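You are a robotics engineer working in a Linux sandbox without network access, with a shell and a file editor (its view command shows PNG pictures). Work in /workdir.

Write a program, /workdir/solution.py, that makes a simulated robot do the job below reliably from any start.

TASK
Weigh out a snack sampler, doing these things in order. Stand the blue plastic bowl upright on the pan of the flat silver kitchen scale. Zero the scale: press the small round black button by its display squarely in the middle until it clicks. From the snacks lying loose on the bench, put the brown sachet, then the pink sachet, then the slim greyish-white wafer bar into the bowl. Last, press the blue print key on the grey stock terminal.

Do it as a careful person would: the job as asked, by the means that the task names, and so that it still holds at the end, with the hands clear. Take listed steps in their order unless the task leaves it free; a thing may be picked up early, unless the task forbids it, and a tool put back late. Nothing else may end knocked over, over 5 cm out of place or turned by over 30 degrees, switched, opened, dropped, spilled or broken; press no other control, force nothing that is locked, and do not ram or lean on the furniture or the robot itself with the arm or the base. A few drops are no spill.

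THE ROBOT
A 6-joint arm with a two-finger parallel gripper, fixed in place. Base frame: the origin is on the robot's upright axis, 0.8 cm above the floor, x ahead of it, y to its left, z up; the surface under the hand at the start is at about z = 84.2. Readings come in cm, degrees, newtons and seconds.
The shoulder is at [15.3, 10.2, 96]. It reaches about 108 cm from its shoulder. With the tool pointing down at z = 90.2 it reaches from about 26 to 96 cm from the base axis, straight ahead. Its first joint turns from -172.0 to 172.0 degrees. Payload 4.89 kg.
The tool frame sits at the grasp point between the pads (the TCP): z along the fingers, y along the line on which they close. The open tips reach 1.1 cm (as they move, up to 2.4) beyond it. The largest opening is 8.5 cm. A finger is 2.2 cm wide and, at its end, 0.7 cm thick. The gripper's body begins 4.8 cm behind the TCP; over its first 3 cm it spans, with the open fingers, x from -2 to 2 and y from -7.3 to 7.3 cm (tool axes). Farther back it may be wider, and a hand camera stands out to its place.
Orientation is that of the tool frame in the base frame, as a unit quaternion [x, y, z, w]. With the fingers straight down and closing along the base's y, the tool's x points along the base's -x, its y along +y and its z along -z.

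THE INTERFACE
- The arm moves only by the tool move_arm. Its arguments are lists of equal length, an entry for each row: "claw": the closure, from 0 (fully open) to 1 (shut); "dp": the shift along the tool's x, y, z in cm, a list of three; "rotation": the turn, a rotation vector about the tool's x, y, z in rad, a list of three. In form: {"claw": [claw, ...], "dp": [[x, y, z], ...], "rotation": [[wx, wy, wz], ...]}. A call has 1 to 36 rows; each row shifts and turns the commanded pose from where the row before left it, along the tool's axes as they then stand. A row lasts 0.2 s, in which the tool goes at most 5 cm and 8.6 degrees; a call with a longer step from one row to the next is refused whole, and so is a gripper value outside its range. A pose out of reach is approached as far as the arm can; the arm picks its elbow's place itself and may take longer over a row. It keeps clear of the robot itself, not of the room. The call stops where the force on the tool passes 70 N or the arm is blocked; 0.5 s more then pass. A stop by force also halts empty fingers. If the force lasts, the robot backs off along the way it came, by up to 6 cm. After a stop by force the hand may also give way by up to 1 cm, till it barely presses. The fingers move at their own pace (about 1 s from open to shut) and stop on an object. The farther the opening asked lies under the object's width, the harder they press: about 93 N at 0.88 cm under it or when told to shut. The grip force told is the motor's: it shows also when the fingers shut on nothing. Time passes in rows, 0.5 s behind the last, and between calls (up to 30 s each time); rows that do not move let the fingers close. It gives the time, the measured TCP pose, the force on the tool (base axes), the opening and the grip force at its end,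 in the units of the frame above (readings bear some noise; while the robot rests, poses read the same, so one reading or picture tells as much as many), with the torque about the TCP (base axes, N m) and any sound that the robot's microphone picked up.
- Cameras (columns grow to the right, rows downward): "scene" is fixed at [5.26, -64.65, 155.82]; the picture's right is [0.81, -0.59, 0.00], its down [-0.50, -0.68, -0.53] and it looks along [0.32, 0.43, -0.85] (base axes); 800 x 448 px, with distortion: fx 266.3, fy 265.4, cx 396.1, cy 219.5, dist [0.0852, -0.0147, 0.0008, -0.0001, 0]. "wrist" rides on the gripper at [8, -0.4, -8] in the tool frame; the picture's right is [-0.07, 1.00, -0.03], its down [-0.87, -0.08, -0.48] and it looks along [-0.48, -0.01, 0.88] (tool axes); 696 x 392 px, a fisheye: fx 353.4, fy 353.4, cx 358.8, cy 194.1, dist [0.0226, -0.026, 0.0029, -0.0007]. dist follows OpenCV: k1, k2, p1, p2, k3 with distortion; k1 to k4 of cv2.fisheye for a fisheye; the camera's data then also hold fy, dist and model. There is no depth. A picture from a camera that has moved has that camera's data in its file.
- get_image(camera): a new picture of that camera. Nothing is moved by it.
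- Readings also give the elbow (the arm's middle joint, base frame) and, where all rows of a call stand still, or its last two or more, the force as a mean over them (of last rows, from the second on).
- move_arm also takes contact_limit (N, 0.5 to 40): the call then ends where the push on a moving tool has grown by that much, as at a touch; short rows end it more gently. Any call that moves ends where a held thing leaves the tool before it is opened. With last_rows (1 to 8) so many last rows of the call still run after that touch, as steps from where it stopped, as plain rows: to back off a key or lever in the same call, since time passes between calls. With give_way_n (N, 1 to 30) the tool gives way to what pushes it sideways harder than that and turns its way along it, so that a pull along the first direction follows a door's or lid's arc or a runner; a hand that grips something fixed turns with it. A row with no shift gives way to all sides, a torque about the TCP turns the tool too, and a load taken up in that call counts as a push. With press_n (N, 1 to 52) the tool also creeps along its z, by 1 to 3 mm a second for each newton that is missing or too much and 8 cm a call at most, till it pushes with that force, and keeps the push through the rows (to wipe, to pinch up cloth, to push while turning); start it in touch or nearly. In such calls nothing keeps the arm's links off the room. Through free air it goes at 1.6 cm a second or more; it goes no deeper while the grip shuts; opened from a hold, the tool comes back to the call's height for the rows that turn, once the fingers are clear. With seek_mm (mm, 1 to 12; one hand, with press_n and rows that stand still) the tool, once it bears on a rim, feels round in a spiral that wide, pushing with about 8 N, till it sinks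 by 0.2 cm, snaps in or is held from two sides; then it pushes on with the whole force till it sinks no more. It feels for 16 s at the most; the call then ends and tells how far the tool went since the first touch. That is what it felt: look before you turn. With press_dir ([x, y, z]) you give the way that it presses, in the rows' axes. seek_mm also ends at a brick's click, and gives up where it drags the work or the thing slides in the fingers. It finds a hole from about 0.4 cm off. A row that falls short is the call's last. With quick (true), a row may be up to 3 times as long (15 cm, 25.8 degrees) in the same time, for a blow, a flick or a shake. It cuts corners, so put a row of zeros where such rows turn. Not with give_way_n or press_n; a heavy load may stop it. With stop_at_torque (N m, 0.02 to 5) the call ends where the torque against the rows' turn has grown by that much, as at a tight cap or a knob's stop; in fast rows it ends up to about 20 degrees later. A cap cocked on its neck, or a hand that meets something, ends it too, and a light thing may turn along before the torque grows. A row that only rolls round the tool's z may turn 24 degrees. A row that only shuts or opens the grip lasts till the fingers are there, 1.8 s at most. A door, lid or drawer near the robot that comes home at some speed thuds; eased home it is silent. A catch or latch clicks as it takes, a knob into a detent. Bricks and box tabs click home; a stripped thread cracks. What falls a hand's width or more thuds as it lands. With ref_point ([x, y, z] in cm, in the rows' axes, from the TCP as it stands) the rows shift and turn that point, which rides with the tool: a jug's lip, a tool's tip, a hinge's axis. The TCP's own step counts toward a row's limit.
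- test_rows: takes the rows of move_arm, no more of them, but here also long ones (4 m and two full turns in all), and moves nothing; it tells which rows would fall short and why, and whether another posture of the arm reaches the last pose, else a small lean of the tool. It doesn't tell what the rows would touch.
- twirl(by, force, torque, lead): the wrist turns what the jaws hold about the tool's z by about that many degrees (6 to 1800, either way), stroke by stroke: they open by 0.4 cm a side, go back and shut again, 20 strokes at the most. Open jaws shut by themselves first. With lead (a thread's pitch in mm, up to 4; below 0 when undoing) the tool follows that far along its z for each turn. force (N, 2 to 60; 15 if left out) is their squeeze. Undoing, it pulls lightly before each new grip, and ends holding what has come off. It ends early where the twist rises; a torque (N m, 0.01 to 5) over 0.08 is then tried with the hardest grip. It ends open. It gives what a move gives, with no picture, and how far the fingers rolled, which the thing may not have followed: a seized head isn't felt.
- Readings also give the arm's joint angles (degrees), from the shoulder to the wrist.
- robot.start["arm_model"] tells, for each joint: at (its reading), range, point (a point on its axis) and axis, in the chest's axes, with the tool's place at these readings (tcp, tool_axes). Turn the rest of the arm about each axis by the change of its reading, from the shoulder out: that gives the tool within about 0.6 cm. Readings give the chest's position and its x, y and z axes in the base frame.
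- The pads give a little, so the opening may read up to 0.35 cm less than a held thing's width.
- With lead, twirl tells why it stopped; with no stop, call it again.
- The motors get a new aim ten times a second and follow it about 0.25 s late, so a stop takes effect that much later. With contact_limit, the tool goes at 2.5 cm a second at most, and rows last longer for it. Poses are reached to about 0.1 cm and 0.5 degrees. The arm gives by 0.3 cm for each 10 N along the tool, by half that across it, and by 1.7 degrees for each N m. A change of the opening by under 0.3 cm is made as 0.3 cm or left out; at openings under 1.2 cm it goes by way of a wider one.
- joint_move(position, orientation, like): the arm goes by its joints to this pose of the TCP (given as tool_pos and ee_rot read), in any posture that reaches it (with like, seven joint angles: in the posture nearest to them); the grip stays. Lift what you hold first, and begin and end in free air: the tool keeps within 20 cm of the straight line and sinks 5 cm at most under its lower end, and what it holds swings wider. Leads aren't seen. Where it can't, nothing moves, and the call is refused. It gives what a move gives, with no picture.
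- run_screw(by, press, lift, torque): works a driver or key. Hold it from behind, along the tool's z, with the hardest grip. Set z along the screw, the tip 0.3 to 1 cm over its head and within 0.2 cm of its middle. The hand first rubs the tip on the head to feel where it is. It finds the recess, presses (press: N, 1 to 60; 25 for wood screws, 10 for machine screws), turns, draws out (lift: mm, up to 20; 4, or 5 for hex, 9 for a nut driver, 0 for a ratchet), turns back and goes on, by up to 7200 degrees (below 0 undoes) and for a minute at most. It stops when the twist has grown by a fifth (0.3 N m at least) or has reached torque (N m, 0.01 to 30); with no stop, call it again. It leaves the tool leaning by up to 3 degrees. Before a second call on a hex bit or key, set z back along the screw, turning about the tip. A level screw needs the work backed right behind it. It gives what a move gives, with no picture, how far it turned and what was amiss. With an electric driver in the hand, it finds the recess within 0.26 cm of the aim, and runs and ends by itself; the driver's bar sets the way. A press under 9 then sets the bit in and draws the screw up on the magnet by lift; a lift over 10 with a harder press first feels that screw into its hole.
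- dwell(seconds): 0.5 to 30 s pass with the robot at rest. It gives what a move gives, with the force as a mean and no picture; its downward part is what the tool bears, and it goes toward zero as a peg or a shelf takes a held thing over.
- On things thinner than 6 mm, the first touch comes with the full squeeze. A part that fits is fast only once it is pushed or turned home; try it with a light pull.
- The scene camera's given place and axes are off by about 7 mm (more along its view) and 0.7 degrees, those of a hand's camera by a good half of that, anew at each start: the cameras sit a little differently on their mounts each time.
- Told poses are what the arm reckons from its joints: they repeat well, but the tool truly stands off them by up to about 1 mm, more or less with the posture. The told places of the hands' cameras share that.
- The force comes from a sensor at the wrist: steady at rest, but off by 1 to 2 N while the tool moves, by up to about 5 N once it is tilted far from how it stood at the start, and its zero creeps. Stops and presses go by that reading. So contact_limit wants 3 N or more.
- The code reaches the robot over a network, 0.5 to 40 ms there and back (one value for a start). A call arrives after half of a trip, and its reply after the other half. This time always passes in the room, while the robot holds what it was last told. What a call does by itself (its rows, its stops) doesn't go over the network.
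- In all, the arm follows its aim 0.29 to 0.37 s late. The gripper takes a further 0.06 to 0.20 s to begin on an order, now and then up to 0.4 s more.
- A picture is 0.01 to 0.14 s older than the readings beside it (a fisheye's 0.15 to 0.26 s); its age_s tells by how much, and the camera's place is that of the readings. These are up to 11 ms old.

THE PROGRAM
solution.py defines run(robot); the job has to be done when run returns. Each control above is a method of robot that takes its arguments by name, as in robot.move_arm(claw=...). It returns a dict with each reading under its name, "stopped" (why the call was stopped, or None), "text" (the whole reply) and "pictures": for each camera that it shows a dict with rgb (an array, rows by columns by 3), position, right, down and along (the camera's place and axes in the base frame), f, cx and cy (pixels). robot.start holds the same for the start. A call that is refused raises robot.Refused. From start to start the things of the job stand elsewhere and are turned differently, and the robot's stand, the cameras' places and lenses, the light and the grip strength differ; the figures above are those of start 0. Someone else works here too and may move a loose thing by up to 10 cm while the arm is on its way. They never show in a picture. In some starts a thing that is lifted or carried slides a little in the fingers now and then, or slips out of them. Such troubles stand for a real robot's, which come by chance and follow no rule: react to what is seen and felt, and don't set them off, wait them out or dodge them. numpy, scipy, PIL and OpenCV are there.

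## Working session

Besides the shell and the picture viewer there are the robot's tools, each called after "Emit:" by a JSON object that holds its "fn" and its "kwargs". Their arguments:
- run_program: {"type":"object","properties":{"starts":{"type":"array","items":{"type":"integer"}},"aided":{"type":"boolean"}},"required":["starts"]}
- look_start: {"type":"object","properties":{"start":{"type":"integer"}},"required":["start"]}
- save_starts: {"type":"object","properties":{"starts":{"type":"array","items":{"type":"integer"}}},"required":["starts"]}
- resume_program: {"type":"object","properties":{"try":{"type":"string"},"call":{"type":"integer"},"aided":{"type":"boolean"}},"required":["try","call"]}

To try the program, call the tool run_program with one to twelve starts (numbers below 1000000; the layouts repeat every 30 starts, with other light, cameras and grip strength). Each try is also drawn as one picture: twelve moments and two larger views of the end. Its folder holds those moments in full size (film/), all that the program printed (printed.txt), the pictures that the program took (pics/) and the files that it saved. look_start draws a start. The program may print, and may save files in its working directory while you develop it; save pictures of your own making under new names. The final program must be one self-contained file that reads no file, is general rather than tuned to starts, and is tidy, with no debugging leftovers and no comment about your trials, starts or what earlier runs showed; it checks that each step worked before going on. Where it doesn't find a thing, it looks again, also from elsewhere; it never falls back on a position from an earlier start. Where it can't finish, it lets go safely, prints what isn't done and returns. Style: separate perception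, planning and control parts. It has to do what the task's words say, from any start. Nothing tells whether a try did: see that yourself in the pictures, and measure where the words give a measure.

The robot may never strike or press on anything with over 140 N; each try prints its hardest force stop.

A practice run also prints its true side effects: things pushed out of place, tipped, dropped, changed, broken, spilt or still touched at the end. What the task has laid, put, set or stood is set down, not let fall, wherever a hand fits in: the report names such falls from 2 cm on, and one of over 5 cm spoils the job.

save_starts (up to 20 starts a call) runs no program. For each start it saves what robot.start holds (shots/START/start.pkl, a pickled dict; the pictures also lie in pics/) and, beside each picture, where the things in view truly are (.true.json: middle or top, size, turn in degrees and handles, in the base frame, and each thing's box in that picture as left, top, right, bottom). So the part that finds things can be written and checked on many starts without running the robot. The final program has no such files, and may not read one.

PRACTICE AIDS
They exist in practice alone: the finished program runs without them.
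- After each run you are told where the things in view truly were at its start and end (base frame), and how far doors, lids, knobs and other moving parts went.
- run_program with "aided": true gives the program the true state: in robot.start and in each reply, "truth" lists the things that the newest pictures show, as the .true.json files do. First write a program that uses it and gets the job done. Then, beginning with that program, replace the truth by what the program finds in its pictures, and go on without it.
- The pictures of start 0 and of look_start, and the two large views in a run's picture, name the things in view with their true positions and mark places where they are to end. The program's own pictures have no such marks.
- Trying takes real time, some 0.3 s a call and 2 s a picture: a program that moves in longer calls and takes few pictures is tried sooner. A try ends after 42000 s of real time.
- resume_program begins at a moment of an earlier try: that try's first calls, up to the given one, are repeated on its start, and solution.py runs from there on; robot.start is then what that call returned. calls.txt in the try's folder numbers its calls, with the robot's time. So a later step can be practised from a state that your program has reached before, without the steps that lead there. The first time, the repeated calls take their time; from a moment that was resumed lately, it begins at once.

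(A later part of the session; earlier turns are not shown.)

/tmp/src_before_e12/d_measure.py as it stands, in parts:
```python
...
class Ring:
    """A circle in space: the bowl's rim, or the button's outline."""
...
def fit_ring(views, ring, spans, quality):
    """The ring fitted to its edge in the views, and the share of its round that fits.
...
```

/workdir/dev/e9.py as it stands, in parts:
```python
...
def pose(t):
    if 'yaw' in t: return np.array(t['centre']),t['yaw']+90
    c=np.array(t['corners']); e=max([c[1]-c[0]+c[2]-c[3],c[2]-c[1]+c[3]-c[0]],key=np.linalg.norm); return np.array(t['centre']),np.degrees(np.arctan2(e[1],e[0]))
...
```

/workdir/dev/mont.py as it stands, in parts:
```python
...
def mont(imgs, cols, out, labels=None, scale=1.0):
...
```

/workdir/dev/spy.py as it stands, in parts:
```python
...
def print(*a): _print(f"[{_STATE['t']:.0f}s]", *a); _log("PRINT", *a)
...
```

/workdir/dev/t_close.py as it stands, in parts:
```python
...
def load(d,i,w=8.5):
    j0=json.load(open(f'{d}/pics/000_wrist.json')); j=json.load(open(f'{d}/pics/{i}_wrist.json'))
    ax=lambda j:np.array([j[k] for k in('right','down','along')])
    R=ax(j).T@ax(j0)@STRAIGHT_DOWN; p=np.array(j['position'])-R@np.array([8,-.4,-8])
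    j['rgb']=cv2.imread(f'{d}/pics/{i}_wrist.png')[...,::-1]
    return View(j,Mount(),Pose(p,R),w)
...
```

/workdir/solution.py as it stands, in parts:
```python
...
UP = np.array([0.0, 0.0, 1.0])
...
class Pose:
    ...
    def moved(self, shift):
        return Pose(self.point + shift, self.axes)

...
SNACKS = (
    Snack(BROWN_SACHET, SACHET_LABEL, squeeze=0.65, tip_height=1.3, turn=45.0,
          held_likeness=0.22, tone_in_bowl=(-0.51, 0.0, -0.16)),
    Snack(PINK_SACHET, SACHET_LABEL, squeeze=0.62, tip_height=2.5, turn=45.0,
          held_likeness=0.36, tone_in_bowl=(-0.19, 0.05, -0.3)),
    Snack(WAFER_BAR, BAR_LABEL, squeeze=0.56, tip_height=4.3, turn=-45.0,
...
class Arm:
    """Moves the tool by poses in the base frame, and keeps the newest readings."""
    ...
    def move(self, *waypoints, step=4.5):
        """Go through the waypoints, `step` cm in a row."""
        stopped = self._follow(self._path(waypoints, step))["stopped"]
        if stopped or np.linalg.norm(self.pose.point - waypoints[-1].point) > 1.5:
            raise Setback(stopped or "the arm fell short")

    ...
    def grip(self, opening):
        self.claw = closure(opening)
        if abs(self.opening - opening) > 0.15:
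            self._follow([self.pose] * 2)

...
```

View /workdir/runs/039_start205/film.png

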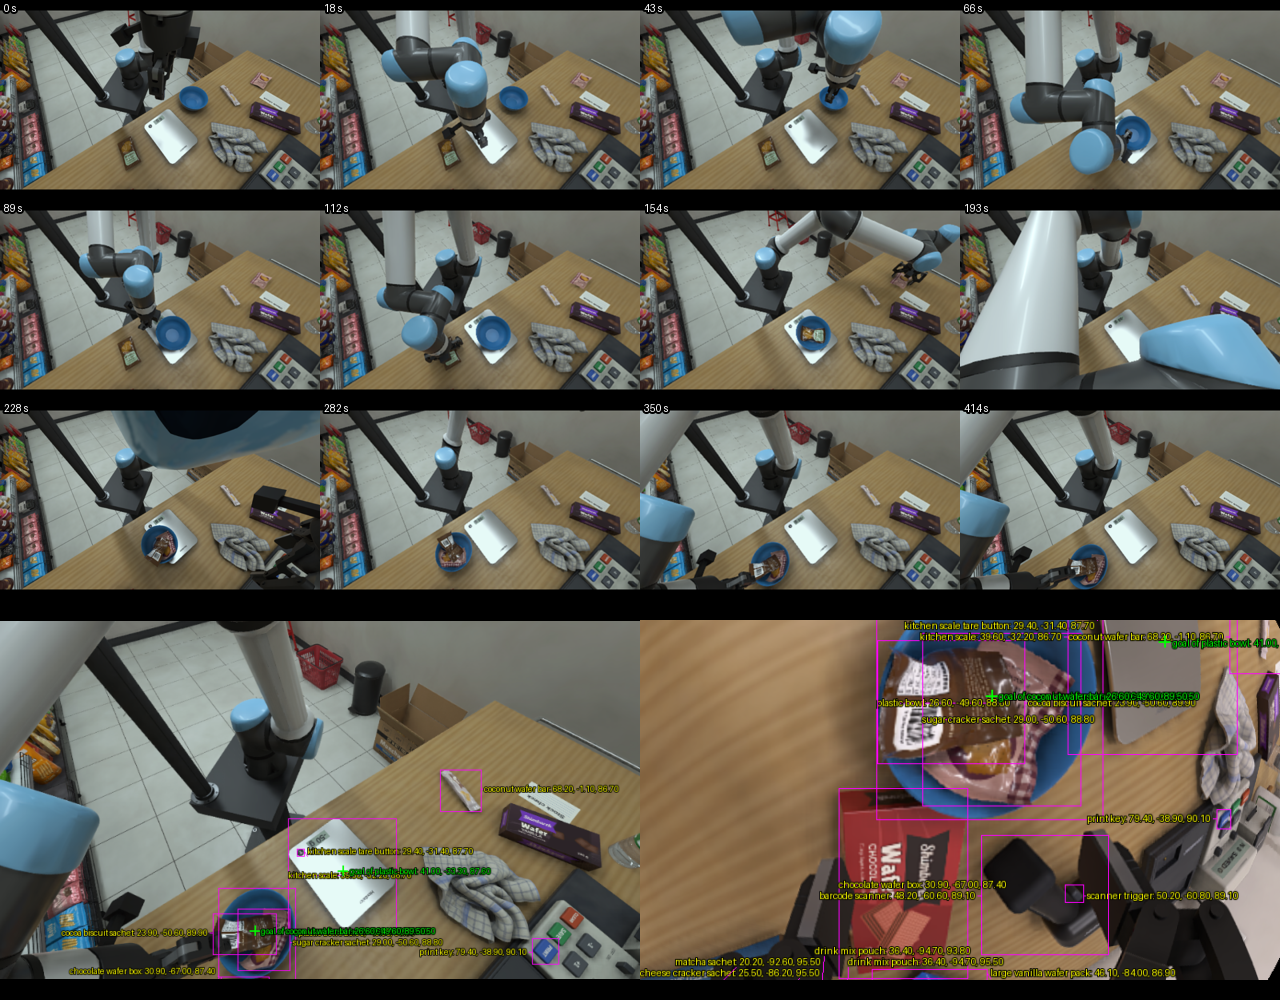

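```bash
cd /workdir && sed -n 135,335p runs/039_start205/calls.txt | cut -c1-200
```

```text
135 168.7 s dwell
136 168.7 s get_image
137 169.7 s move_arm
138 173.1 s move_arm
139 174.6 s move_arm
140 176.8 s move_arm
141 178.9 s move_arm
142 179.9 s move_arm
143 180.9 s dwell
144 180.9 s get_image
145 181.0 s test_rows
146 182.4 s move_arm
147 183.5 s dwell
148 183.5 s get_image
149 183.7 s test_rows
150 185.5 s move_arm
151 186.5 s dwell
152 186.5 s get_image
153 186.6 s test_rows
154 188.8 s move_arm
155 189.9 s dwell
156 189.9 s get_image
157 191.6 s move_arm
158 192.6 s dwell
159 192.7 s get_image
160 194.2 s move_arm
161 195.6 s move_arm
162 196.6 s dwell
163 196.7 s get_image
164 199.1 s move_arm
165 200.8 s move_arm
166 201.8 s dwell
167 202.8 s dwell
168 203.8 s dwell
169 204.9 s dwell
170 205.9 s dwell
171 208.6 s move_arm
172 213.3 s move_arm
173 214.5 s move_arm
174 215.7 s move_arm
175 217.4 s move_arm
176 217.4 s test_rows
177 219.2 s move_arm
178 220.3 s dwell
179 220.3 s get_image
180 220.4 s test_rows
181 222.9 s move_arm
182 223.9 s dwell
183 224.0 s get_image
184 224.1 s test_rows
185 227.2 s move_arm
186 228.2 s dwell
187 228.2 s get_image
188 228.3 s get_image
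189 228.6 s test_rows
190 231.2 s move_arm
191 232.3 s dwell
192 232.3 s get_image
193 232.5 s test_rows
194 234.6 s move_arm
195 235.6 s dwell
196 235.6 s get_image
197 235.8 s test_rows
198 237.5 s move_arm
199 238.5 s dwell
200 238.5 s get_image
201 238.8 s test_rows
202 238.8 s test_rows
203 238.8 s test_rows
204 238.8 s test_rows
205 240.5 s move_arm
206 241.5 s dwell
207 241.5 s get_image
208 241.8 s test_rows
209 243.4 s move_arm
210 244.4 s dwell
211 244.4 s get_image
212 244.6 s test_rows
213 246.9 s move_arm
214 248.0 s dwell
215 248.0 s get_image
216 248.2 s test_rows
217 250.7 s move_arm
218 251.7 s dwell
219 251.7 s get_image
220 252.0 s test_rows
221 253.5 s move_arm
222 254.5 s dwell
223 254.5 s get_image
224 254.7 s test_rows
225 257.6 s move_arm
226 258.7 s dwell
227 258.7 s get_image
228 258.9 s test_rows
229 263.6 s move_arm
230 264.7 s dwell
231 264.7 s get_image
232 265.0 s test_rows
233 266.4 s move_arm
234 267.4 s dwell
235 267.4 s get_image
236 267.6 s test_rows
237 270.1 s move_arm
238 271.1 s dwell
239 271.1 s get_image
240 271.5 s test_rows
241 273.1 s move_arm
242 274.1 s dwell
243 274.1 s get_image
244 274.5 s test_rows
245 277.4 s move_arm
246 278.4 s dwell
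247 278.4 s get_image
248 278.7 s test_rows
249 281.1 s move_arm
250 282.1 s dwell
251 282.2 s get_image
252 282.5 s test_rows
253 284.3 s move_arm
254 285.3 s dwell
255 285.3 s get_image
256 285.6 s test_rows
257 286.8 s move_arm
258 287.9 s dwell
259 287.9 s get_image
260 288.2 s test_rows
261 291.5 s move_arm
262 292.5 s dwell
263 292.5 s get_image
264 292.8 s test_rows
265 294.8 s move_arm
266 295.9 s dwell
267 295.9 s get_image
268 296.2 s test_rows
269 298.7 s move_arm
270 299.7 s dwell
271 299.7 s get_image
272 301.3 s move_arm
273 302.3 s dwell
274 302.3 s get_image
275 302.5 s test_rows
276 304.5 s move_arm
277 305.5 s dwell
278 305.6 s get_image
279 306.6 s move_arm
280 308.6 s move_arm
281 309.6 s dwell
282 309.6 s get_image
283 309.7 s test_rows
284 311.9 s move_arm
285 312.9 s dwell
286 312.9 s get_image
287 313.1 s test_rows
288 314.5 s move_arm
289 315.6 s dwell
290 315.6 s get_image
291 317.1 s move_arm
292 318.1 s dwell
293 318.2 s get_image
294 319.1 s move_arm
295 320.7 s move_arm
296 321.7 s dwell
297 321.8 s get_image
298 321.8 s test_rows
299 324.1 s move_arm
300 325.1 s dwell
301 325.1 s get_image
302 325.2 s test_rows
303 326.9 s move_arm
304 327.9 s dwell
305 327.9 s get_image
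306 329.5 s move_arm
307 330.5 s dwell
308 330.5 s get_image
309 332.3 s move_arm
310 333.5 s move_arm
311 334.5 s dwell
312 334.6 s get_image
313 335.5 s move_arm
314 336.9 s move_arm
315 338.3 s move_arm
316 339.4 s dwell
317 339.4 s get_image
318 339.5 s test_rows
319 340.7 s move_arm
320 341.7 s dwell
321 341.8 s get_image
322 343.4 s move_arm
323 344.4 s dwell
324 344.5 s get_image
325 346.2 s move_arm
326 347.8 s move_arm
327 348.9 s dwell
328 348.9 s get_image
329 350.2 s move_arm
330 351.6 s move_arm
331 353.2 s move_arm
332 354.3 s dwell
333 354.3 s get_image
334 354.4 s test_rows
335 356.2 s move_arm
```

```bash
cd /workdir/dev && cat mont.py && cat t_close.py && python - <<'E'
import mont
ids="137 142 146 153 158 161 170 175 179 183 187 191 209 213 218 223".split()
mont.mont([f"../runs/039_start205/pics/{i}_wrist.png" for i in ids],4,"view/a.png",ids,0.6)
E
ls view
```

```text
import sys, cv2, numpy as np
def mont(imgs, cols, out, labels=None, scale=1.0):
    ims=[]
    for i,im in enumerate(imgs):
        if isinstance(im,str): im=cv2.imread(im)
        if scale!=1: im=cv2.resize(im,None,fx=scale,fy=scale,interpolation=cv2.INTER_AREA if scale<1 else cv2.INTER_CUBIC)
        im=im.copy()
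        if labels: cv2.putText(im,str(labels[i]),(4,18),cv2.FONT_HERSHEY_SIMPLEX,0.55,(0,255,255),2)
        ims.append(im)
    h=max(i.shape[0] for i in ims); w=max(i.shape[1] for i in ims)
    rows=(len(ims)+cols-1)//cols
    M=np.zeros((rows*h,cols*w,3),np.uint8)
    for i,im in enumerate(ims):
        M[(i//cols)*h:(i//cols)*h+im.shape[0],(i%cols)*w:(i%cols)*w+im.shape[1]]=im
    cv2.imwrite(out,M)
import sys,json,glob,re
sys.path.insert(0,'/workdir'); sys.dont_write_bytecode=True
from solution import *
np.set_printoptions(precision=2,suppress=True)
def load(d,i,w=8.5):
    j0=json.load(open(f'{d}/pics/000_wrist.json')); j=json.load(open(f'{d}/pics/{i}_wrist.json'))
    ax=lambda j:np.array([j[k] for k in('right','down','along')])
    R=ax(j).T@ax(j0)@STRAIGHT_DOWN; p=np.array(j['position'])-R@np.array([8,-.4,-8])
    j['rgb']=cv2.imread(f'{d}/pics/{i}_wrist.png')[...,::-1]
    return View(j,Mount(),Pose(p,R),w)
if __name__=='__main__':
    d='/workdir/runs/036_start177'
    r=refine(scan(load(d,'107'),BROWN_SACHET,np.array([14.4,-51.4,85.15]),14,cell=.35)[0],cell=.25,stretch=.2); print('rough',r.point,r.angle,r.score)
    for rad in (4,8,11):
        print(rad,[(s.point,s.angle,round(s.score,2)) for s in scan(load(d,'112'),BROWN_SACHET,r.point,rad,cell=.3)])ls: cannot access 'view': No such file or directory
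```

```bash
cd /workdir/dev && ls ../view | head && python - <<'E'
import mont
ids="137 142 146 153 158 161 170 175 179 183 187 191 209 213 218 223".split()
mont.mont([f"../runs/039_start205/pics/{i}_wrist.png" for i in ids],4,"../view/a.png",ids,0.6)
E
head -20 ../runs/039_start205/calls.txt; md5sum ../solution.py
```

```text
_all.py
a.png
b.png
c.png
mean_bar.npy
mean_brown.npy
mean_key.npy
mean_pink.npy
sc0.png
sc1.png
1 0.1 s get_image
2 1.1 s dwell
3 1.1 s get_image
4 2.4 s move_arm
5 3.5 s dwell
6 3.5 s get_image
7 6.3 s test_rows
8 8.1 s move_arm
9 9.2 s dwell
10 9.2 s get_image
11 9.7 s test_rows
12 11.3 s move_arm
13 12.4 s dwell
14 12.4 s get_image
15 14.9 s move_arm
16 15.9 s dwell
17 15.9 s get_image
18 18.4 s move_arm
19 19.4 s dwell
20 19.4 s get_image
2251c403b6d071effa18987fe3f5e3a5  ../solution.py
```

View /workdir/view/a.png

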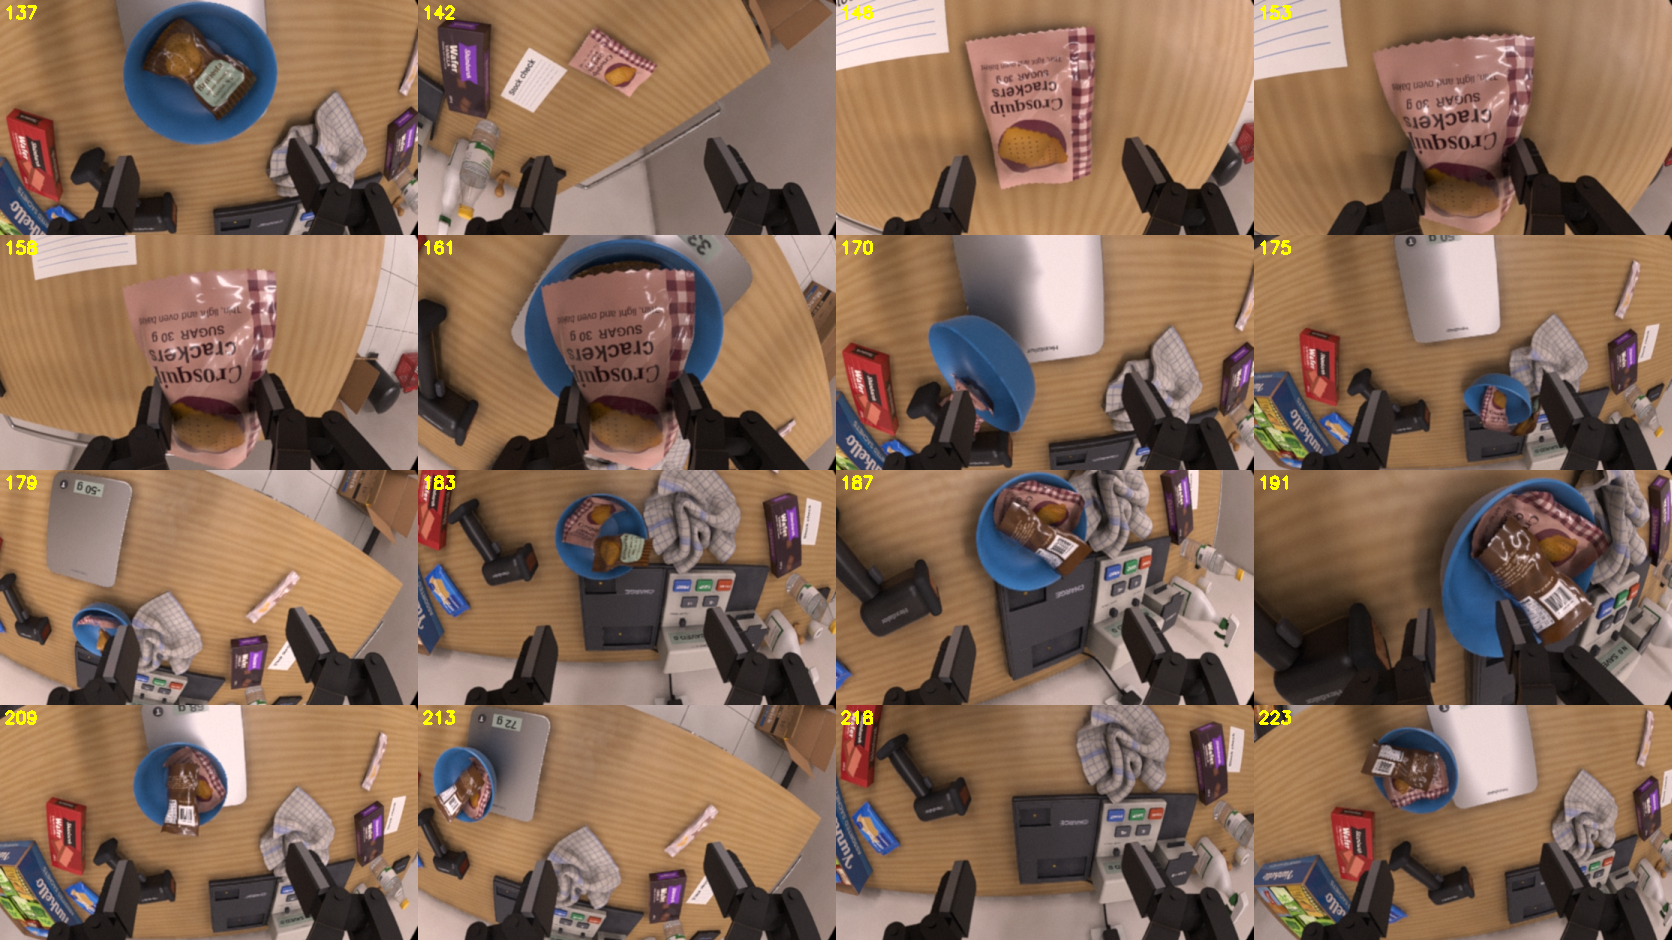

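```bash
cd /workdir && cat build.sh && cp solution.py /tmp/clean_039.py && cat > dev/probe205.py <<'E'


def run(robot):
    arm = Arm(robot)
    print("START", robot.start["text"][:900])
    for t in robot.start.get("truth", []) or []:
        if any(k in t["name"] for k in ("bowl", "cocoa", "sugar")):
            print(t)
    def show(tag):
        r = robot.get_image(camera="wrist")
        d = robot.dwell(seconds=0.5)
        print(tag, d["time"], d["tool_pos"], d["wrist_force"], d["grip_width"], d["gripper_force"])
        for t in r.get("truth", []) or []:
            if any(k in t["name"] for k in ("plastic bowl", "cocoa", "sugar")) and "goal" not in t["name"]:
                print("    ", {k: v for k, v in t.items() if k != "box"})
    show("after feel")
    show("wait")
    arm.grip(SNACKS[1].width + 0.3)
    show("opened")
    show("wait")
    for i in range(4):
        arm.move(arm.pose.moved(2.0 * UP), step=1.0)
        show("up")
E
./build.sh dev/probe205.py && tail -5 solution.py
```

```text
#!/bin/sh
# ./build.sh [extra files]: joins the parts into solution.py
cd /workdir && cat src/*.py "$@" > solution.py && python -c "import solution" && rm -rf __pycache__ && wc -l solution.py
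1432 solution.py
    show("opened")
    show("wait")
    for i in range(4):
        arm.move(arm.pose.moved(2.0 * UP), step=1.0)
        show("up")
```

Emit:
{"fn": "resume_program", "kwargs": {"try": "039_start205", "call": 138, "aided": true}}

```text
start 205: the program ran to its end; ended at 188 s after 21 calls; force stops 0; side effects: none; picture: runs/040_start205/film.png
truly, at the start (base frame, cm): plastic bowl middle [47.6, -11.6, 88.8], turned -61.0 degrees; kitchen scale pan top [41.0, -33.3, 87.6], turned -127.0 degrees; kitchen scale tare button middle [29.4, -31.4, 87.7], slid to -0.0 (shut 0.0, open 0.2); cocoa biscuit sachet middle [23.5, -45.0, 86.6], turned 43.0 degrees; sugar cracker sachet middle [87.0, 15.1, 86.6], turned -30.0 degrees; coconut wafer bar middle [68.2, -1.1, 86.7], turned -148.0 degrees; print key middle [79.4, -38.9, 90.1], slid to -0.0 (shut 0.0, open 0.3); kitchen scale middle [39.6, -32.3, 86.7], turned -127.0 degrees; scanner trigger middle [49.7, -58.0, 89.1], slid to -0.0 (shut 0.0, open 0.4)
truly, at the end (base frame, cm): plastic bowl middle [40.6, -33.2, 90.6], turned -59.0 degrees; kitchen scale pan top [41.0, -33.3, 87.6], turned -127.0 degrees; kitchen scale tare button middle [29.4, -31.4, 87.7], slid to -0.0 (shut 0.0, open 0.2); sugar cracker sachet middle [40.6, -33.2, 91.0]; coconut wafer bar middle [68.2, -1.1, 86.7], turned -148.0 degrees; print key middle [79.4, -38.9, 90.1], slid to -0.0 (shut 0.0, open 0.3); kitchen scale middle [39.6, -32.3, 86.7], turned -127.0 degrees; scanner trigger middle [49.7, -58.0, 89.1], slid to -0.0 (shut 0.0, open 0.4); barcode scanner middle [47.8, -57.6, 89.1], turned -125.0 degrees; checked cloth middle [68.1, -30.0, 87.8], its own corners [[74.8, -38.3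, 86.0], [63.1, -38.9, 86.1], [58.7, -21.3, 86.0], [79.5, -30.6, 90.2]], 36% lying open; chocolate wafer box middle [30.9, -67.0, 87.4], turned -152.0 degrees; save key middle [82.5, -35.2, 90.1], slid to -0.0 (shut 0.0, open 0.3); plus key middle [83.9, -39.7, 90.1], slid to -0.0 (shut 0.0, open 0.3)
truly, parts that move: kitchen scale tare button slides from 0 (shut) to 2 (open) mm: -0 at the start, -0 to 1.4 on the way, -0 at the end; print key slides from 0 (shut) to 3 (open) mm: -0 at the start, -0 to -0 on the way, -0 at the end; scanner trigger slides from 0 (shut) to 4 (open) mm: -0 at the start, -0 to -0 on the way, -0 at the end; save key slides from 0 (shut) to 3 (open) mm: -0 at the start, -0 to -0 on the way, -0 at the end; clear key slides from 0 (shut) to 3 (open) mm: -0 at the start, -0 to -0 on the way, -0 at the end; plus key slides from 0 (shut) to 3 (open) mm: -0 at the start, -0 to -0 on the way, -0 at the end; ink pad lid turns from 0 (shut) to 170 (open) degrees: -0 at the start, -0 to -0 on the way, -0 at the end
6.0, 91.3], [45.7, -29.5, 91.3], [35.4, -30.8, 91.2]], 'top_z': 91.4}
     {'name': 'sugar cracker sachet', 'centre': [40.9, -33.3, 91.0], 'corners': [[36.2, -37.7, 91.9], [46.5, -36.5, 92.2], [45.7, -28.9, 92.3], [35.4, -30.1, 91.8]], 'top_z': 92.3}
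up 181.1 [40.87, -33.36, 94.04] [0.6, -0.3, -0.2] 7.88 0.0
     {'name': 'plastic bowl', 'centre': [40.6, -33.2, 90.6], 'size': [15.0, 14.6, 6.1], 'yaw': -59.0, 'tilt': 0, 'foot_top_z': [87.6, 93.7]}
     {'name': 'cocoa biscuit sachet', 'centre': [40.8, -33.3, 89.7], 'corners': [[36.1, -37.2, 91.0], [46.2, -35.9, 91.3], [45.5, -29.5, 91.3], [35.3, -30.6, 91.1]], 'top_z': 91.4}
     {'name': 'sugar cracker sachet', 'centre': [40.6, -33.2, 91.0], 'corners': [[36.0, -37.6, 92.0], [46.3, -36.4, 92.2], [45.4, -28.8, 92.2], [35.2, -30.0, 91.8]], 'top_z': 92.3}
up 183.4 [40.87, -33.34, 96.07] [0.0, -0.8, -0.2] 7.88 0.0
     {'name': 'plastic bowl', 'centre': [40.6, -33.2, 90.6], 'size': [15.0, 14.6, 6.1], 'yaw': -59.0, 'tilt': 0, 'foot_top_z': [87.6, 93.7]}
     {'name': 'cocoa biscuit sachet', 'centre': [40.8, -33.3, 89.7], 'corners': [[36.1, -37.3, 91.0], [46.2, -35.9, 91.4], [45.5, -29.5, 91.3], [35.2, -30.6, 91.2]], 'top_z': 91.4}
     {'name': 'sugar cracker sachet', 'centre': [40.6, -33.2, 91.0], 'corners': [[35.9, -37.6, 92.0], [46.3, -36.4, 92.3], [45.4, -28.8, 92.2], [35.2, -30.0, 91.8]], 'top_z': 92.4}
up 185.7 [40.87, -33.38, 98.06] [0.3, -0.2, -0.1] 7.88 0.1
     {'name': 'plastic bowl', 'centre': [40.6, -33.2, 90.6], 'size': [15.0, 14.6, 6.1], 'yaw': -59.0, 'tilt': 0, 'foot_top_z': [87.6, 93.7]}
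     {'name': 'cocoa biscuit sachet', 'centre': [40.8, -33.3, 89.7], 'corners': [[36.1, -37.3, 91.0], [46.2, -35.9, 91.4], [45.5, -29.5, 91.3], [35.2, -30.6, 91.2]], 'top_z': 91.4}
     {'name': 'sugar cracker sachet', 'centre': [40.6, -33.2, 91.0], 'corners': [[35.9, -37.6, 92.0], [46.3, -36.4, 92.3], [45.4, -28.8, 92.2], [35.2, -30.0, 91.8]], 'top_z': 92.4}
up 188.0 [40.86, -33.36, 100.06] [0.5, -0.7, -0.1] 7.88 0.1
     {'name': 'plastic bowl', 'centre': [40.6, -33.2, 90.6], 'size': [15.0, 14.6, 6.1], 'yaw': -59.0, 'tilt': 0, 'foot_top_z': [87.6, 93.7]}
     {'name': 'cocoa biscuit sachet', 'centre': [40.8, -33.3, 89.7], 'corners': [[36.1, -37.3, 91.0], [46.2, -35.9, 91.4], [45.5, -29.5, 91.3], [35.2, -30.6, 91.2]], 'top_z': 91.4}
     {'name': 'sugar cracker sachet', 'centre': [40.6, -33.2, 91.0], 'corners': [[35.9, -37.6, 92.0], [46.3, -36.4, 92.3], [45.4, -28.8, 92.2], [35.2, -30.0, 91.8]], 'top_z': 92.4}
```

```bash
cd /workdir && head -c 3500 runs/040_start205/printed.txt; cat runs/040_start205/calls.txt | tail -25; ls runs/040_start205/pics | grep png | tail -12
```

```text
START time: 173.1
tool_pos: [40.9, -33.38, 92.08]
ee_rot: [-0.05, 0.999, 0.002, 0.003]
wrist_force: [0.6, -0.8, 0.2]
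wrist_torque: [0.12, 0.08, 0.03]
grip_width: 4.69
gripper_force: 1.0
joint angles: [-60.1, 5.3, 0.0, 118.8, 124.1, 89.6, -65.8]
elbow: [8.58, -3.11, 138.3]
joints allow a turn about the tool's z of: [240.0, -110.0]
chest position: [0.01, -0.0, 95.98]
chest axes: [[1.0, 0.0, 0.0], [0.0, 1.0, 0.0], [0.0, 0.0, 1.0]]
{'name': 'plastic bowl', 'centre': [40.9, -33.3, 90.6], 'size': [15.0, 14.6, 6.1], 'yaw': -59.0, 'tilt': 0, 'foot_top_z': [87.6, 93.7]}
{'name': 'cocoa biscuit sachet', 'centre': [41.0, -33.4, 89.7], 'corners': [[36.3, -37.3, 91.0], [46.4, -36.0, 91.3], [45.7, -29.5, 91.3], [35.4, -30.8, 91.1]], 'top_z': 91.4}
{'name': 'sugar cracker sachet', 'centre': [40.8, -33.4, 91.4], 'corners': [[36.3, -37.8, 91.8], [46.5, -36.5, 92.2], [45.9, -29.2, 92.4], [35.5, -30.1, 91.8]], 'top_z': 93.4}
after feel 174.2 [40.9, -33.38, 92.09] [0.6, -0.7, 0.5] 4.69 0.9
     {'name': 'plastic bowl', 'centre': [40.9, -33.3, 90.6], 'size': [15.0, 14.6, 6.1], 'yaw': -59.0, 'tilt': 0, 'foot_top_z': [87.6, 93.7]}
     {'name': 'cocoa biscuit sachet', 'centre': [41.0, -33.4, 89.7], 'corners': [[36.3, -37.3, 91.0], [46.4, -36.0, 91.3], [45.7, -29.5, 91.3], [35.4, -30.8, 91.1]], 'top_z': 91.4}
     {'name': 'sugar cracker sachet', 'centre': [40.8, -33.4, 91.4], 'corners': [[36.3, -37.8, 91.8], [46.5, -36.5, 92.2], [45.9, -29.2, 92.4], [35.5, -30.1, 91.8]], 'top_z': 93.4}
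wait 175.2 [40.9, -33.38, 92.09] [0.6, -0.6, 0.4] 4.69 0.8
     {'name': 'plastic bowl', 'centre': [40.9, -33.3, 90.6], 'size': [15.0, 14.6, 6.1], 'yaw': -59.0, 'tilt': 0, 'foot_top_z': [87.6, 93.7]}
     {'name': 'cocoa biscuit sachet', 'centre': [41.0, -33.4, 89.7], 'corners': [[36.3, -37.3, 91.0], [46.4, -36.0, 91.3], [45.7, -29.5, 91.3], [35.4, -30.8, 91.1]], 'top_z': 91.4}
     {'name': 'sugar cracker sachet', 'centre': [40.8, -33.4, 91.4], 'corners': [[36.3, -37.8, 91.8], [46.5, -36.6, 92.3], [45.9, -29.2, 92.4], [35.5, -30.1, 91.7]], 'top_z': 93.3}
opened 177.7 [40.9, -33.38, 92.09] [0.7, -1.0, 0.4] 7.88 0.0
     {'name': 'plastic bowl', 'centre': [40.9, -33.3, 90.6], 'size': [15.0, 14.6, 6.1], 'yaw': -59.0, 'tilt': 0, 'foot_top_z': [87.6, 93.7]}
     {'name': 'cocoa biscuit sachet', 'centre': [41.0, -33.4, 89.7], 'corners': [[36.2, -37.3, 91.1], [46.4, -36.0, 91.3], [45.7, -29.5, 91.3], [35.4, -30.8, 91.1]], 'top_z': 91.4}
     {'name': 'sugar cracker sachet', 'centre': [40.9, -33.3, 91.1], 'corners': [[36.2, -37.7, 91.9], [46.5, -36.5, 92.2], [45.7, -28.9, 92.3], [35.4, -30.1, 91.8]], 'top_z': 92.4}
wait 178.8 [40.9, -33.38, 92.09] [0.5, -1.1, 0.4] 7.88 0.0
     {'name': 'plastic bowl', 'centre': [40.9, -33.3, 90.6], 'size': [15.0, 14.6, 6.1], 'yaw': -59.0, 'tilt': 0, 'foot_top_z': [87.6, 93.7]}
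     {'name': 'cocoa biscuit sachet', 'centre': [41.0, -33.4, 89.7], 'corners': [[36.2, -37.3, 91.1], [46.4, -36.0, 91.3], [45.7, -29.5, 91.3], [35.4, -30.8, 91.2]], 'top_z': 91.4}
     {'name': 'sugar cracker sachet', 'centre': [40.9, -33.3, 91.0], 'corners': [[36.2, -37.7, 91.9], [46.5, -36.5, 92.2], [45.7, -28.9, 92.3], [35.4, -30.1, 91.8]], 'top_z': 92.3}
up 181.1 [40.87, -33.36, 94.04] [0.6, -0.3, -0.2] 7.88 0.0
     {'name': 'plastic bowl', 'centre': [40.6, -33.2, 90.6], 'size': [15.0, 14.6, 6.1], 'yaw': -59.0, 'tilt': 0, 'foot_top_z': [87.6, 93.7]}
     {'name': 'cocoa biscuit sachet', 'centre': [40.8, -33.3, 89.7], 'corners': [[36.1, -37.2, 91.0], [46.2, -35.9, 91.3], [135 168.7 s dwell
136 168.7 s get_image
137 169.7 s move_arm
138 173.1 s move_arm
139 173.1 s get_image
140 174.2 s dwell
141 174.2 s get_image
142 175.2 s dwell
143 176.7 s move_arm
144 176.7 s get_image
145 177.7 s dwell
146 177.8 s get_image
147 178.8 s dwell
148 180.1 s move_arm
149 180.1 s get_image
150 181.1 s dwell
151 182.3 s move_arm
152 182.4 s get_image
153 183.4 s dwell
154 184.7 s move_arm
155 184.7 s get_image
156 185.7 s dwell
157 186.9 s move_arm
158 187.0 s get_image
159 188.0 s dwell
166_wrist.png
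168_wrist.png
171_wrist.png
173_wrist.png
176_wrist.png
180_wrist.png
183_wrist.png
186_wrist.png
```

```bash
cd /workdir && cat > dev/probe205.py <<'E'


def run(robot):
    arm = Arm(robot)
    print("START", robot.start["text"][:260], robot.start.get("heard"))
    def tell(r):
        for t in r.get("truth", []) or []:
            if any(k in t["name"] for k in ("plastic bowl", "cocoa", "sugar")) and "goal" not in t["name"]:
                print("    ", t["name"][:7], t["centre"], t.get("tilt"), t.get("top_z"))
    tell(robot.start)
    def show(tag):
        r = robot.get_image(camera="wrist")
        tell(r)
        d = robot.dwell(seconds=0.5)
        print(tag, d["time"], d["tool_pos"], d["wrist_force"], d["grip_width"], d.get("heard"))
    for i in range(5):
        show("wait")
E
./build.sh dev/probe205.py
```

```text
1426 solution.py
```

Emit:
{"fn": "resume_program", "kwargs": {"try": "039_start205", "call": 140, "aided": true}}

```text
start 205: the program ran to its end; ended at 182 s after 10 calls; force stops 0; side effects: none; picture: runs/041_start205/film.png
truly, at the start (base frame, cm): plastic bowl middle [47.6, -11.6, 88.8], turned -61.0 degrees; kitchen scale pan top [41.0, -33.3, 87.6], turned -127.0 degrees; kitchen scale tare button middle [29.4, -31.4, 87.7], slid to -0.0 (shut 0.0, open 0.2); cocoa biscuit sachet middle [23.5, -45.0, 86.6], turned 43.0 degrees; sugar cracker sachet middle [87.0, 15.1, 86.6], turned -30.0 degrees; coconut wafer bar middle [68.2, -1.1, 86.7], turned -148.0 degrees; print key middle [79.4, -38.9, 90.1], slid to -0.0 (shut 0.0, open 0.3); kitchen scale middle [39.6, -32.3, 86.7], turned -127.0 degrees; scanner trigger middle [49.7, -58.0, 89.1], slid to -0.0 (shut 0.0, open 0.4)
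truly, at the end (base frame, cm): plastic bowl middle [55.8, -43.8, 93.5], turned -31.0 degrees; kitchen scale pan top [41.0, -33.3, 87.6], turned -127.0 degrees; kitchen scale tare button middle [29.4, -31.4, 87.7], slid to -0.0 (shut 0.0, open 0.2); coconut wafer bar middle [68.2, -1.1, 86.7], turned -148.0 degrees; print key middle [79.4, -38.9, 90.1], slid to -0.0 (shut 0.0, open 0.3); kitchen scale middle [39.6, -32.3, 86.7], turned -127.0 degrees; scanner trigger middle [49.7, -58.0, 89.1], slid to -0.0 (shut 0.0, open 0.4); barcode scanner middle [47.8, -57.6, 89.1], turned -125.0 degrees; checked cloth middle [68.1, -30.0, 87.8], its own corners [[74.8, -38.3, 86.0], [63.1, -38.9, 86.1], [58.7, -21.3, 86.0], [79.5, -30.5, 90.2]], 36% lying open; chocolate wafer box middle [30.9, -67.0, 87.4], turned -152.0 degrees; save key middle [82.5, -35.2, 90.1], slid to -0.0 (shut 0.0, open 0.3); plus key middle [83.9, -39.7, 90.1], slid to -0.0 (shut 0.0, open 0.3)
truly, parts that move: kitchen scale tare button slides from 0 (shut) to 2 (open) mm: -0 at the start, -0 to -0 on the way, -0 at the end; print key slides from 0 (shut) to 3 (open) mm: -0 at the start, -0 to -0 on the way, -0 at the end; scanner trigger slides from 0 (shut) to 4 (open) mm: -0 at the start, -0 to -0 on the way, -0 at the end; save key slides from 0 (shut) to 3 (open) mm: -0 at the start, -0 to -0 on the way, -0 at the end; plus key slides from 0 (shut) to 3 (open) mm: -0 at the start, -0 to -0 on the way, -0 at the end; clear key slides from 0 (shut) to 3 (open) mm: -0 at the start, -0 to -0 on the way, -0 at the end
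START time: 176.8
tool_pos: [40.88, -33.33, 99.47]
ee_rot: [-0.05, 0.999, 0.002, 0.003]
wrist_force: [0.3, 0.0, -0.1]
wrist_torque: [0.0, 0.05, -0.01]
grip_width: 7.88
gripper_force: 0.1
joint angles: [-60.1, 0.0, 0.0, 112.2, 112.1, 89.6, -65.8]
elbow: [6.58, 0.29,  None
     plastic [40.5, -33.3, 90.6] 0 None
     cocoa b [40.8, -33.3, 89.7] None 91.5
     sugar c [40.6, -33.2, 91.0] None 92.4
     plastic [40.5, -33.2, 90.6] 0 None
     cocoa b [40.7, -33.3, 89.7] None 91.5
     sugar c [40.4, -33.2, 91.0] None 92.3
wait 177.9 [40.88, -33.33, 99.46] [0.6, -0.1, -0.2] 7.88 None
     plastic [40.4, -33.2, 90.6] 0 None
     cocoa b [40.7, -33.3, 89.7] None 91.5
     sugar c [40.4, -33.2, 91.0] None 92.3
wait 178.9 [40.89, -33.32, 99.47] [0.5, -0.1, 0.1] 7.91 None
     plastic [42.6, -32.7, 91.9] 32 None
     cocoa b [42.7, -32.5, 90.8] None 94.8
     sugar c [43.0, -32.5, 92.1] None 95.9
wait 180.0 [40.88, -33.33, 99.46] [0.3, 0.0, 0.0] 7.88 None
     plastic [47.5, -34.0, 91.1] 9 None
     cocoa b [48.2, -33.8, 90.8] None 92.9
     sugar c [48.5, -33.6, 92.3] None 94.0
wait 181.1 [40.88, -33.33, 99.46] [0.5, 0.0, -0.2] 7.88 None
     plastic [59.6, -45.0, 92.8] 80 None
     cocoa b [59.0, -44.2, 90.7] None 94.7
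     sugar c [59.8, -43.4, 91.6] None 95.5
wait 182.1 [40.88, -33.33, 99.46] [0.5, 0.0, 0.1] 7.88 None
```

```bash
cd /workdir && ./build.sh && md5sum solution.py && cd dev && cat t_final.py
```

```text
1409 solution.py
2251c403b6d071effa18987fe3f5e3a5  solution.py
from mont import mont
import glob,cv2,sys,json,numpy as np
ims=[];lab=[]
for d in sorted(glob.glob(f'/workdir/runs/{sys.argv[1]}_*')):
    fs=sorted(glob.glob(d+'/pics/*_wrist.png')); P=[np.array(json.load(open(f[:-3]+'json'))['position']) for f in fs]
    ks=[k for k in range(len(fs)) if np.linalg.norm(P[k]-P[-3])<1.5]
    for k in ks[:3]+ks[-1:]:
        ims.append(cv2.imread(fs[k])[:330,170:550]); lab.append(d.split('start')[-1])
mont(ims,8,'/workdir/view/b.png',lab,0.55)
```

```bash
cd /workdir/dev && cat > t_creep.py <<'E'
from t_close import *
for d in sorted(sum((glob.glob(f'/workdir/runs/{r}_*') for r in sys.argv[1:]),[])):
    fs=sorted(glob.glob(d+'/pics/*_wrist.png')); P=[np.array(json.load(open(f[:-3]+'json'))['position']) for f in fs]
    ks=[k for k in range(len(fs)) if np.linalg.norm(P[k]-P[-3])<2.5]
    out=[]
    for k in ks:
        v=load(d,fs[k].split('/')[-1][:3])
        r,s=fit_ring([v],Ring(v.tool.point-12*UP,7.3,UP),(2.5,1,.6),blueness)
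        out.append(r.centre[:2])
    print(d.split('/')[-1],len(ks),[round(float(np.linalg.norm(b-a)),2) for a,b in zip(out,out[1:])], round(r.radius,2))
E
python t_creep.py 035 036 038 039
```

```text
035_start158 4 [0.01, 0.03, 0.02] 7.28
035_start162 4 [0.0, 0.02, 0.32] 7.4
035_start166 4 [0.01, 0.04, 0.05] 7.42
035_start168 4 [0.04, 0.02, 0.18] 7.66
035_start169 4 [0.06, 0.19, 0.04] 7.33
035_start170 4 [0.02, 0.01, 0.02] 7.34
035_start171 4 [0.03, 1.05, 0.04] 7.78
035_start172 4 [0.01, 0.04, 0.04] 7.49
035_start173 4 [0.01, 0.18, 0.05] 7.63
035_start174 4 [0.02, 0.16, 0.01] 7.5
035_start175 4 [0.02, 0.08, 0.02] 7.36
035_start176 4 [0.03, 0.22, 0.02] 7.36
036_start177 5 [0.0, 0.02, 0.02, 0.12] 7.29
036_start178 4 [0.04, 0.16, 0.21] 7.33
036_start179 4 [0.02, 0.04, 0.04] 7.35
036_start180 4 [0.03, 0.02, 0.02] 7.52
036_start181 4 [0.06, 0.21, 0.03] 7.43
036_start182 4 [0.05, 0.01, 0.16] 7.27
036_start183 4 [0.05, 0.03, 0.91] 7.1
036_start184 4 [0.01, 0.51, 0.08] 7.2
036_start185 4 [0.03, 0.42, 0.03] 7.32
036_start186 4 [0.04, 0.03, 0.04] 7.41
036_start187 4 [0.02, 0.05, 0.07] 7.5
036_start189 4 [0.01, 0.02, 0.11] 7.33
038_start188 4 [0.06, 0.03, 0.08] 7.44
038_start190 4 [0.02, 0.01, 0.03] 7.32
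038_start191 4 [0.03, 0.02, 0.02] 7.47
038_start193 4 [0.03, 0.52, 0.03] 7.68
038_start194 4 [0.02, 0.29, 0.02] 7.41
038_start195 4 [0.01, 0.01, 0.55] 7.16
038_start197 4 [0.07, 0.21, 0.65] 7.12
038_start200 4 [0.01, 0.03, 0.04] 7.61
038_start203 4 [0.03, 0.25, 0.07] 7.25
038_start207 4 [0.02, 0.02, 0.05] 7.4
038_start209 4 [0.04, 0.01, 0.03] 7.39
038_start213 4 [0.02, 0.25, 0.04] 7.52
039_start192 4 [0.03, 0.01, 0.0] 7.45
039_start196 5 [0.01, 0.29, 0.01, 0.03] 7.92
039_start198 4 [0.07, 0.56, 0.05] 7.21
039_start199 4 [0.06, 0.3, 0.04] 7.11
039_start201 4 [0.03, 0.17, 0.05] 7.39
039_start202 4 [0.05, 0.01, 0.01] 7.69
039_start204 4 [0.09, 0.08, 0.29] 7.2
039_start205 3 [1.29, 0.59] 4.21
039_start206 4 [0.02, 0.02, 0.06] 7.37
039_start208 4 [0.02, 0.01, 0.04] 7.6
039_start210 4 [0.01, 0.01, 0.04] 7.54
039_start211 4 [0.05, 0.03, 0.02] 7.43
```

```bash
cd /workdir && cat > dev/watch.py <<'E'


def _state(r):
    out = {}
    for t in r.get("truth", []) or []:
        for k in ("plastic bowl", "cocoa", "sugar", "coconut"):
            if t["name"].startswith(k):
                out[k] = t
    return out


def watch(robot, seconds, tag, step=0.5):
    r = robot.dwell(seconds=0.5)
    t0, last, kicks, total = r["time"], _state(r), [], 0.0
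    first = last
    while r["time"] - t0 < seconds:
        r = robot.dwell(seconds=step)
        now = _state(r)
        d = np.linalg.norm(np.subtract(now["plastic bowl"]["centre"], last["plastic bowl"]["centre"]))
        if d > 0.11:
            kicks.append((round(r["time"] - t0), round(float(d), 1)))
            total += d
            last = now
    print("WATCH", tag, "total %.1f" % total, kicks[:10], {k[:3]: (first.get(k, v)["centre"][2], v["centre"][2], v.get("top_z")) for k, v in now.items()})
E
cat > dev/probe205.py <<'E'


def run(robot):
    watch(robot, 200, "end")
E
./build.sh dev/watch.py dev/probe205.py; for r in 035_start171 036_start183 038_start197 039_start198; do echo $r; grep get_image runs/$r/calls.txt | tail -10 | tr '\n' ';'; echo; done
```

```text
1437 solution.py
035_start171
136 174.0 s get_image;144 186.4 s get_image;148 192.6 s get_image;152 195.7 s get_image;159 213.0 s get_image;163 216.9 s get_image;166 222.8 s get_image;174 234.3 s get_image;178 239.6 s get_image;182 242.5 s get_image;
036_start183
136 179.0 s get_image;144 191.7 s get_image;148 197.3 s get_image;152 200.6 s get_image;159 213.9 s get_image;163 217.8 s get_image;166 222.4 s get_image;174 233.7 s get_image;178 239.2 s get_image;182 242.2 s get_image;
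038_start197
136 171.2 s get_image;144 183.3 s get_image;148 189.4 s get_image;152 193.1 s get_image;159 210.1 s get_image;163 213.7 s get_image;166 218.9 s get_image;174 229.9 s get_image;178 235.2 s get_image;182 238.0 s get_image;
039_start198
136 168.6 s get_image;144 180.6 s get_image;148 185.6 s get_image;152 189.9 s get_image;159 206.2 s get_image;163 209.9 s get_image;166 215.4 s get_image;174 226.4 s get_image;178 231.8 s get_image;182 234.6 s get_image;
```

Emit:
{"fn": "resume_program", "kwargs": {"try": "035_start171", "call": 140, "aided": true}}

```text
start 171: the program ran to its end; ended at 383 s after 200 calls; force stops 0; side effects: none; picture: runs/042_start171/film.png
truly, at the start (base frame, cm): plastic bowl middle [50.8, -21.8, 88.0], turned -103.0 degrees; kitchen scale pan top [42.0, -42.9, 86.8], turned -127.0 degrees; kitchen scale tare button middle [30.4, -41.0, 86.9], slid to -0.0 (shut 0.0, open 0.2); cocoa biscuit sachet middle [3.2, -67.2, 85.8], turned -25.0 degrees; sugar cracker sachet middle [69.6, 13.6, 85.8], turned 29.0 degrees; coconut wafer bar middle [80.4, 1.0, 85.9], turned -98.0 degrees; print key middle [80.5, -47.2, 89.3], slid to -0.0 (shut 0.0, open 0.3)
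truly, at the end (base frame, cm): plastic bowl middle [41.8, -43.9, 89.8], turned -100.0 degrees; kitchen scale pan top [42.0, -42.9, 86.8], turned -127.0 degrees; kitchen scale tare button middle [30.4, -41.0, 86.9], slid to -0.0 (shut 0.0, open 0.2); sugar cracker sachet middle [41.6, -44.0, 90.2]; coconut wafer bar middle [80.4, 1.0, 85.9], turned -98.0 degrees; print key middle [80.5, -47.2, 89.3], slid to -0.0 (shut 0.0, open 0.3); kitchen scale middle [40.6, -41.8, 85.9], turned -127.0 degrees; scanner trigger middle [52.7, -64.7, 88.3], slid to -0.0 (shut 0.0, open 0.4); barcode scanner middle [50.7, -65.2, 88.3], turned -99.0 degrees; checked cloth middle [69.0, -38.6, 87.0], its own corners [[75.8, -46.7, 85.2], [64.2, -47.7, 85.3], [59.3, -30.2, 85.2], [80.4, -38.9, 89.4]], 36% lying open; chocolate wafer box middle [35.5, -74.6, 86.6], turned -162.0 degrees; save key middle [83.4, -43.4, 89.3], slid to -0.0 (shut 0.0, open 0.3); plus key middle [85.0, -47.9, 89.3], slid to -0.0 (shut 0.0, open 0.3)
truly, parts that move: kitchen scale tare button slides from 0 (shut) to 2 (open) mm: -0 at the start, -0 to 2 on the way, -0 at the end; print key slides from 0 (shut) to 3 (open) mm: -0 at the start, -0 to -0 on the way, -0 at the end; scanner trigger slides from 0 (shut) to 4 (open) mm: -0 at the start, -0 to -0 on the way, -0 at the end; top bench drawer slides from 0 (shut) to 495 (open) mm: 0 at the start, 0 to 0 on the way, 0 at the end; save key slides from 0 (shut) to 3 (open) mm: -0 at the start, -0 to -0 on the way, -0 at the end; clear key slides from 0 (shut) to 3 (open) mm: -0 at the start, -0 to -0 on the way, -0 at the end; plus key slides from 0 (shut) to 3 (open) mm: -0 at the start, -0 to -0 on the way, -0 at the end; minus key slides from 0 (shut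) to 3 (open) mm: -0 at the start, -0 to -0 on the way, -0 at the end
WATCH end total 0.0 [] {'pla': (89.8, 89.8, None), 'coc': (85.9, 85.9, None), 'sug': (90.2, 90.2, 91.8)}
```

Emit:
{"fn": "resume_program", "kwargs": {"try": "036_start183", "call": 144, "aided": true}}

```text
start 183: the program ran to its end; ended at 393 s after 195 calls; force stops 0; side effects: none; picture: runs/043_start183/film.png
truly, at the start (base frame, cm): plastic bowl middle [45.2, -17.6, 87.4], turned 96.0 degrees; kitchen scale pan top [37.9, -39.7, 86.1], turned -134.0 degrees; kitchen scale tare button middle [26.6, -36.4, 86.2], slid to -0.0 (shut 0.0, open 0.2); cocoa biscuit sachet middle [7.9, -56.0, 85.1], turned -61.0 degrees; sugar cracker sachet middle [91.3, 14.3, 85.1], turned -53.0 degrees; coconut wafer bar middle [58.5, -3.3, 85.2], turned 60.0 degrees; print key middle [74.9, -47.0, 88.6], slid to -0.0 (shut 0.0, open 0.3)
truly, at the end (base frame, cm): plastic bowl middle [37.9, -39.5, 89.2], turned 94.0 degrees; kitchen scale pan top [37.9, -39.7, 86.1], turned -134.0 degrees; kitchen scale tare button middle [26.6, -36.4, 86.2], slid to -0.0 (shut 0.0, open 0.2); cocoa biscuit sachet middle [38.1, -39.6, 88.2]; sugar cracker sachet middle [37.8, -39.4, 89.6]; coconut wafer bar middle [58.5, -3.3, 85.2], turned 60.0 degrees; print key middle [74.9, -47.0, 88.6], slid to -0.0 (shut 0.0, open 0.3); kitchen scale middle [36.6, -38.5, 85.2], turned -134.0 degrees; scanner trigger middle [48.2, -63.1, 87.6], slid to -0.0 (shut 0.0, open 0.4); barcode scanner middle [46.4, -62.2, 87.6], turned -140.0 degrees; checked cloth middle [64.1, -37.5, 86.3], its own corners [[70.3, -46.1, 84.6], [58.6, -46.1, 84.7], [55.2, -28.2, 84.6], [75.5, -38.7, 88.7]],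 36% lying open; chocolate wafer box middle [26.2, -69.5, 85.9], turned -91.0 degrees; save key middle [78.1, -43.5, 88.6], slid to -0.0 (shut 0.0, open 0.3)
truly, parts that move: kitchen scale tare button slides from 0 (shut) to 2 (open) mm: -0 at the start, -0 to 0.7 on the way, -0 at the end; print key slides from 0 (shut) to 3 (open) mm: -0 at the start, -0 to -0 on the way, -0 at the end; scanner trigger slides from 0 (shut) to 4 (open) mm: -0 at the start, -0 to -0 on the way, -0 at the end; top bench drawer slides from 0 (shut) to 495 (open) mm: 0 at the start, 0 to 0 on the way, 0 at the end; save key slides from 0 (shut) to 3 (open) mm: -0 at the start, -0 to -0 on the way, -0 at the end; clear key slides from 0 (shut) to 3 (open) mm: -0 at the start, -0 to -0 on the way, -0 at the end; plus key slides from 0 (shut) to 3 (open) mm: -0 at the start, -0 to -0 on the way, -0 at the end; minus key slides from 0 (shut) to 3 (open) mm: -0 at the start, -0 to -0 on the way, -0 at the end
WATCH end total 0.0 [] {'pla': (89.2, 89.2, None), 'coc': (85.2, 85.2, None), 'sug': (89.6, 89.6, 91.0)}
```

```bash
cd /workdir && ./build.sh && cd dev && python - <<'E'
import mont,glob
fs=sorted(glob.glob("../runs/039_start205/pics/*_wrist.png"))
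fs=[f for f in fs if int(f.split('/')[-1][:3])>=305]
print(len(fs))
mont.mont(fs[:30],6,"../view/a.png",[f.split('/')[-1][:3] for f in fs],0.42)
E
```

```text
1409 solution.py
33
```

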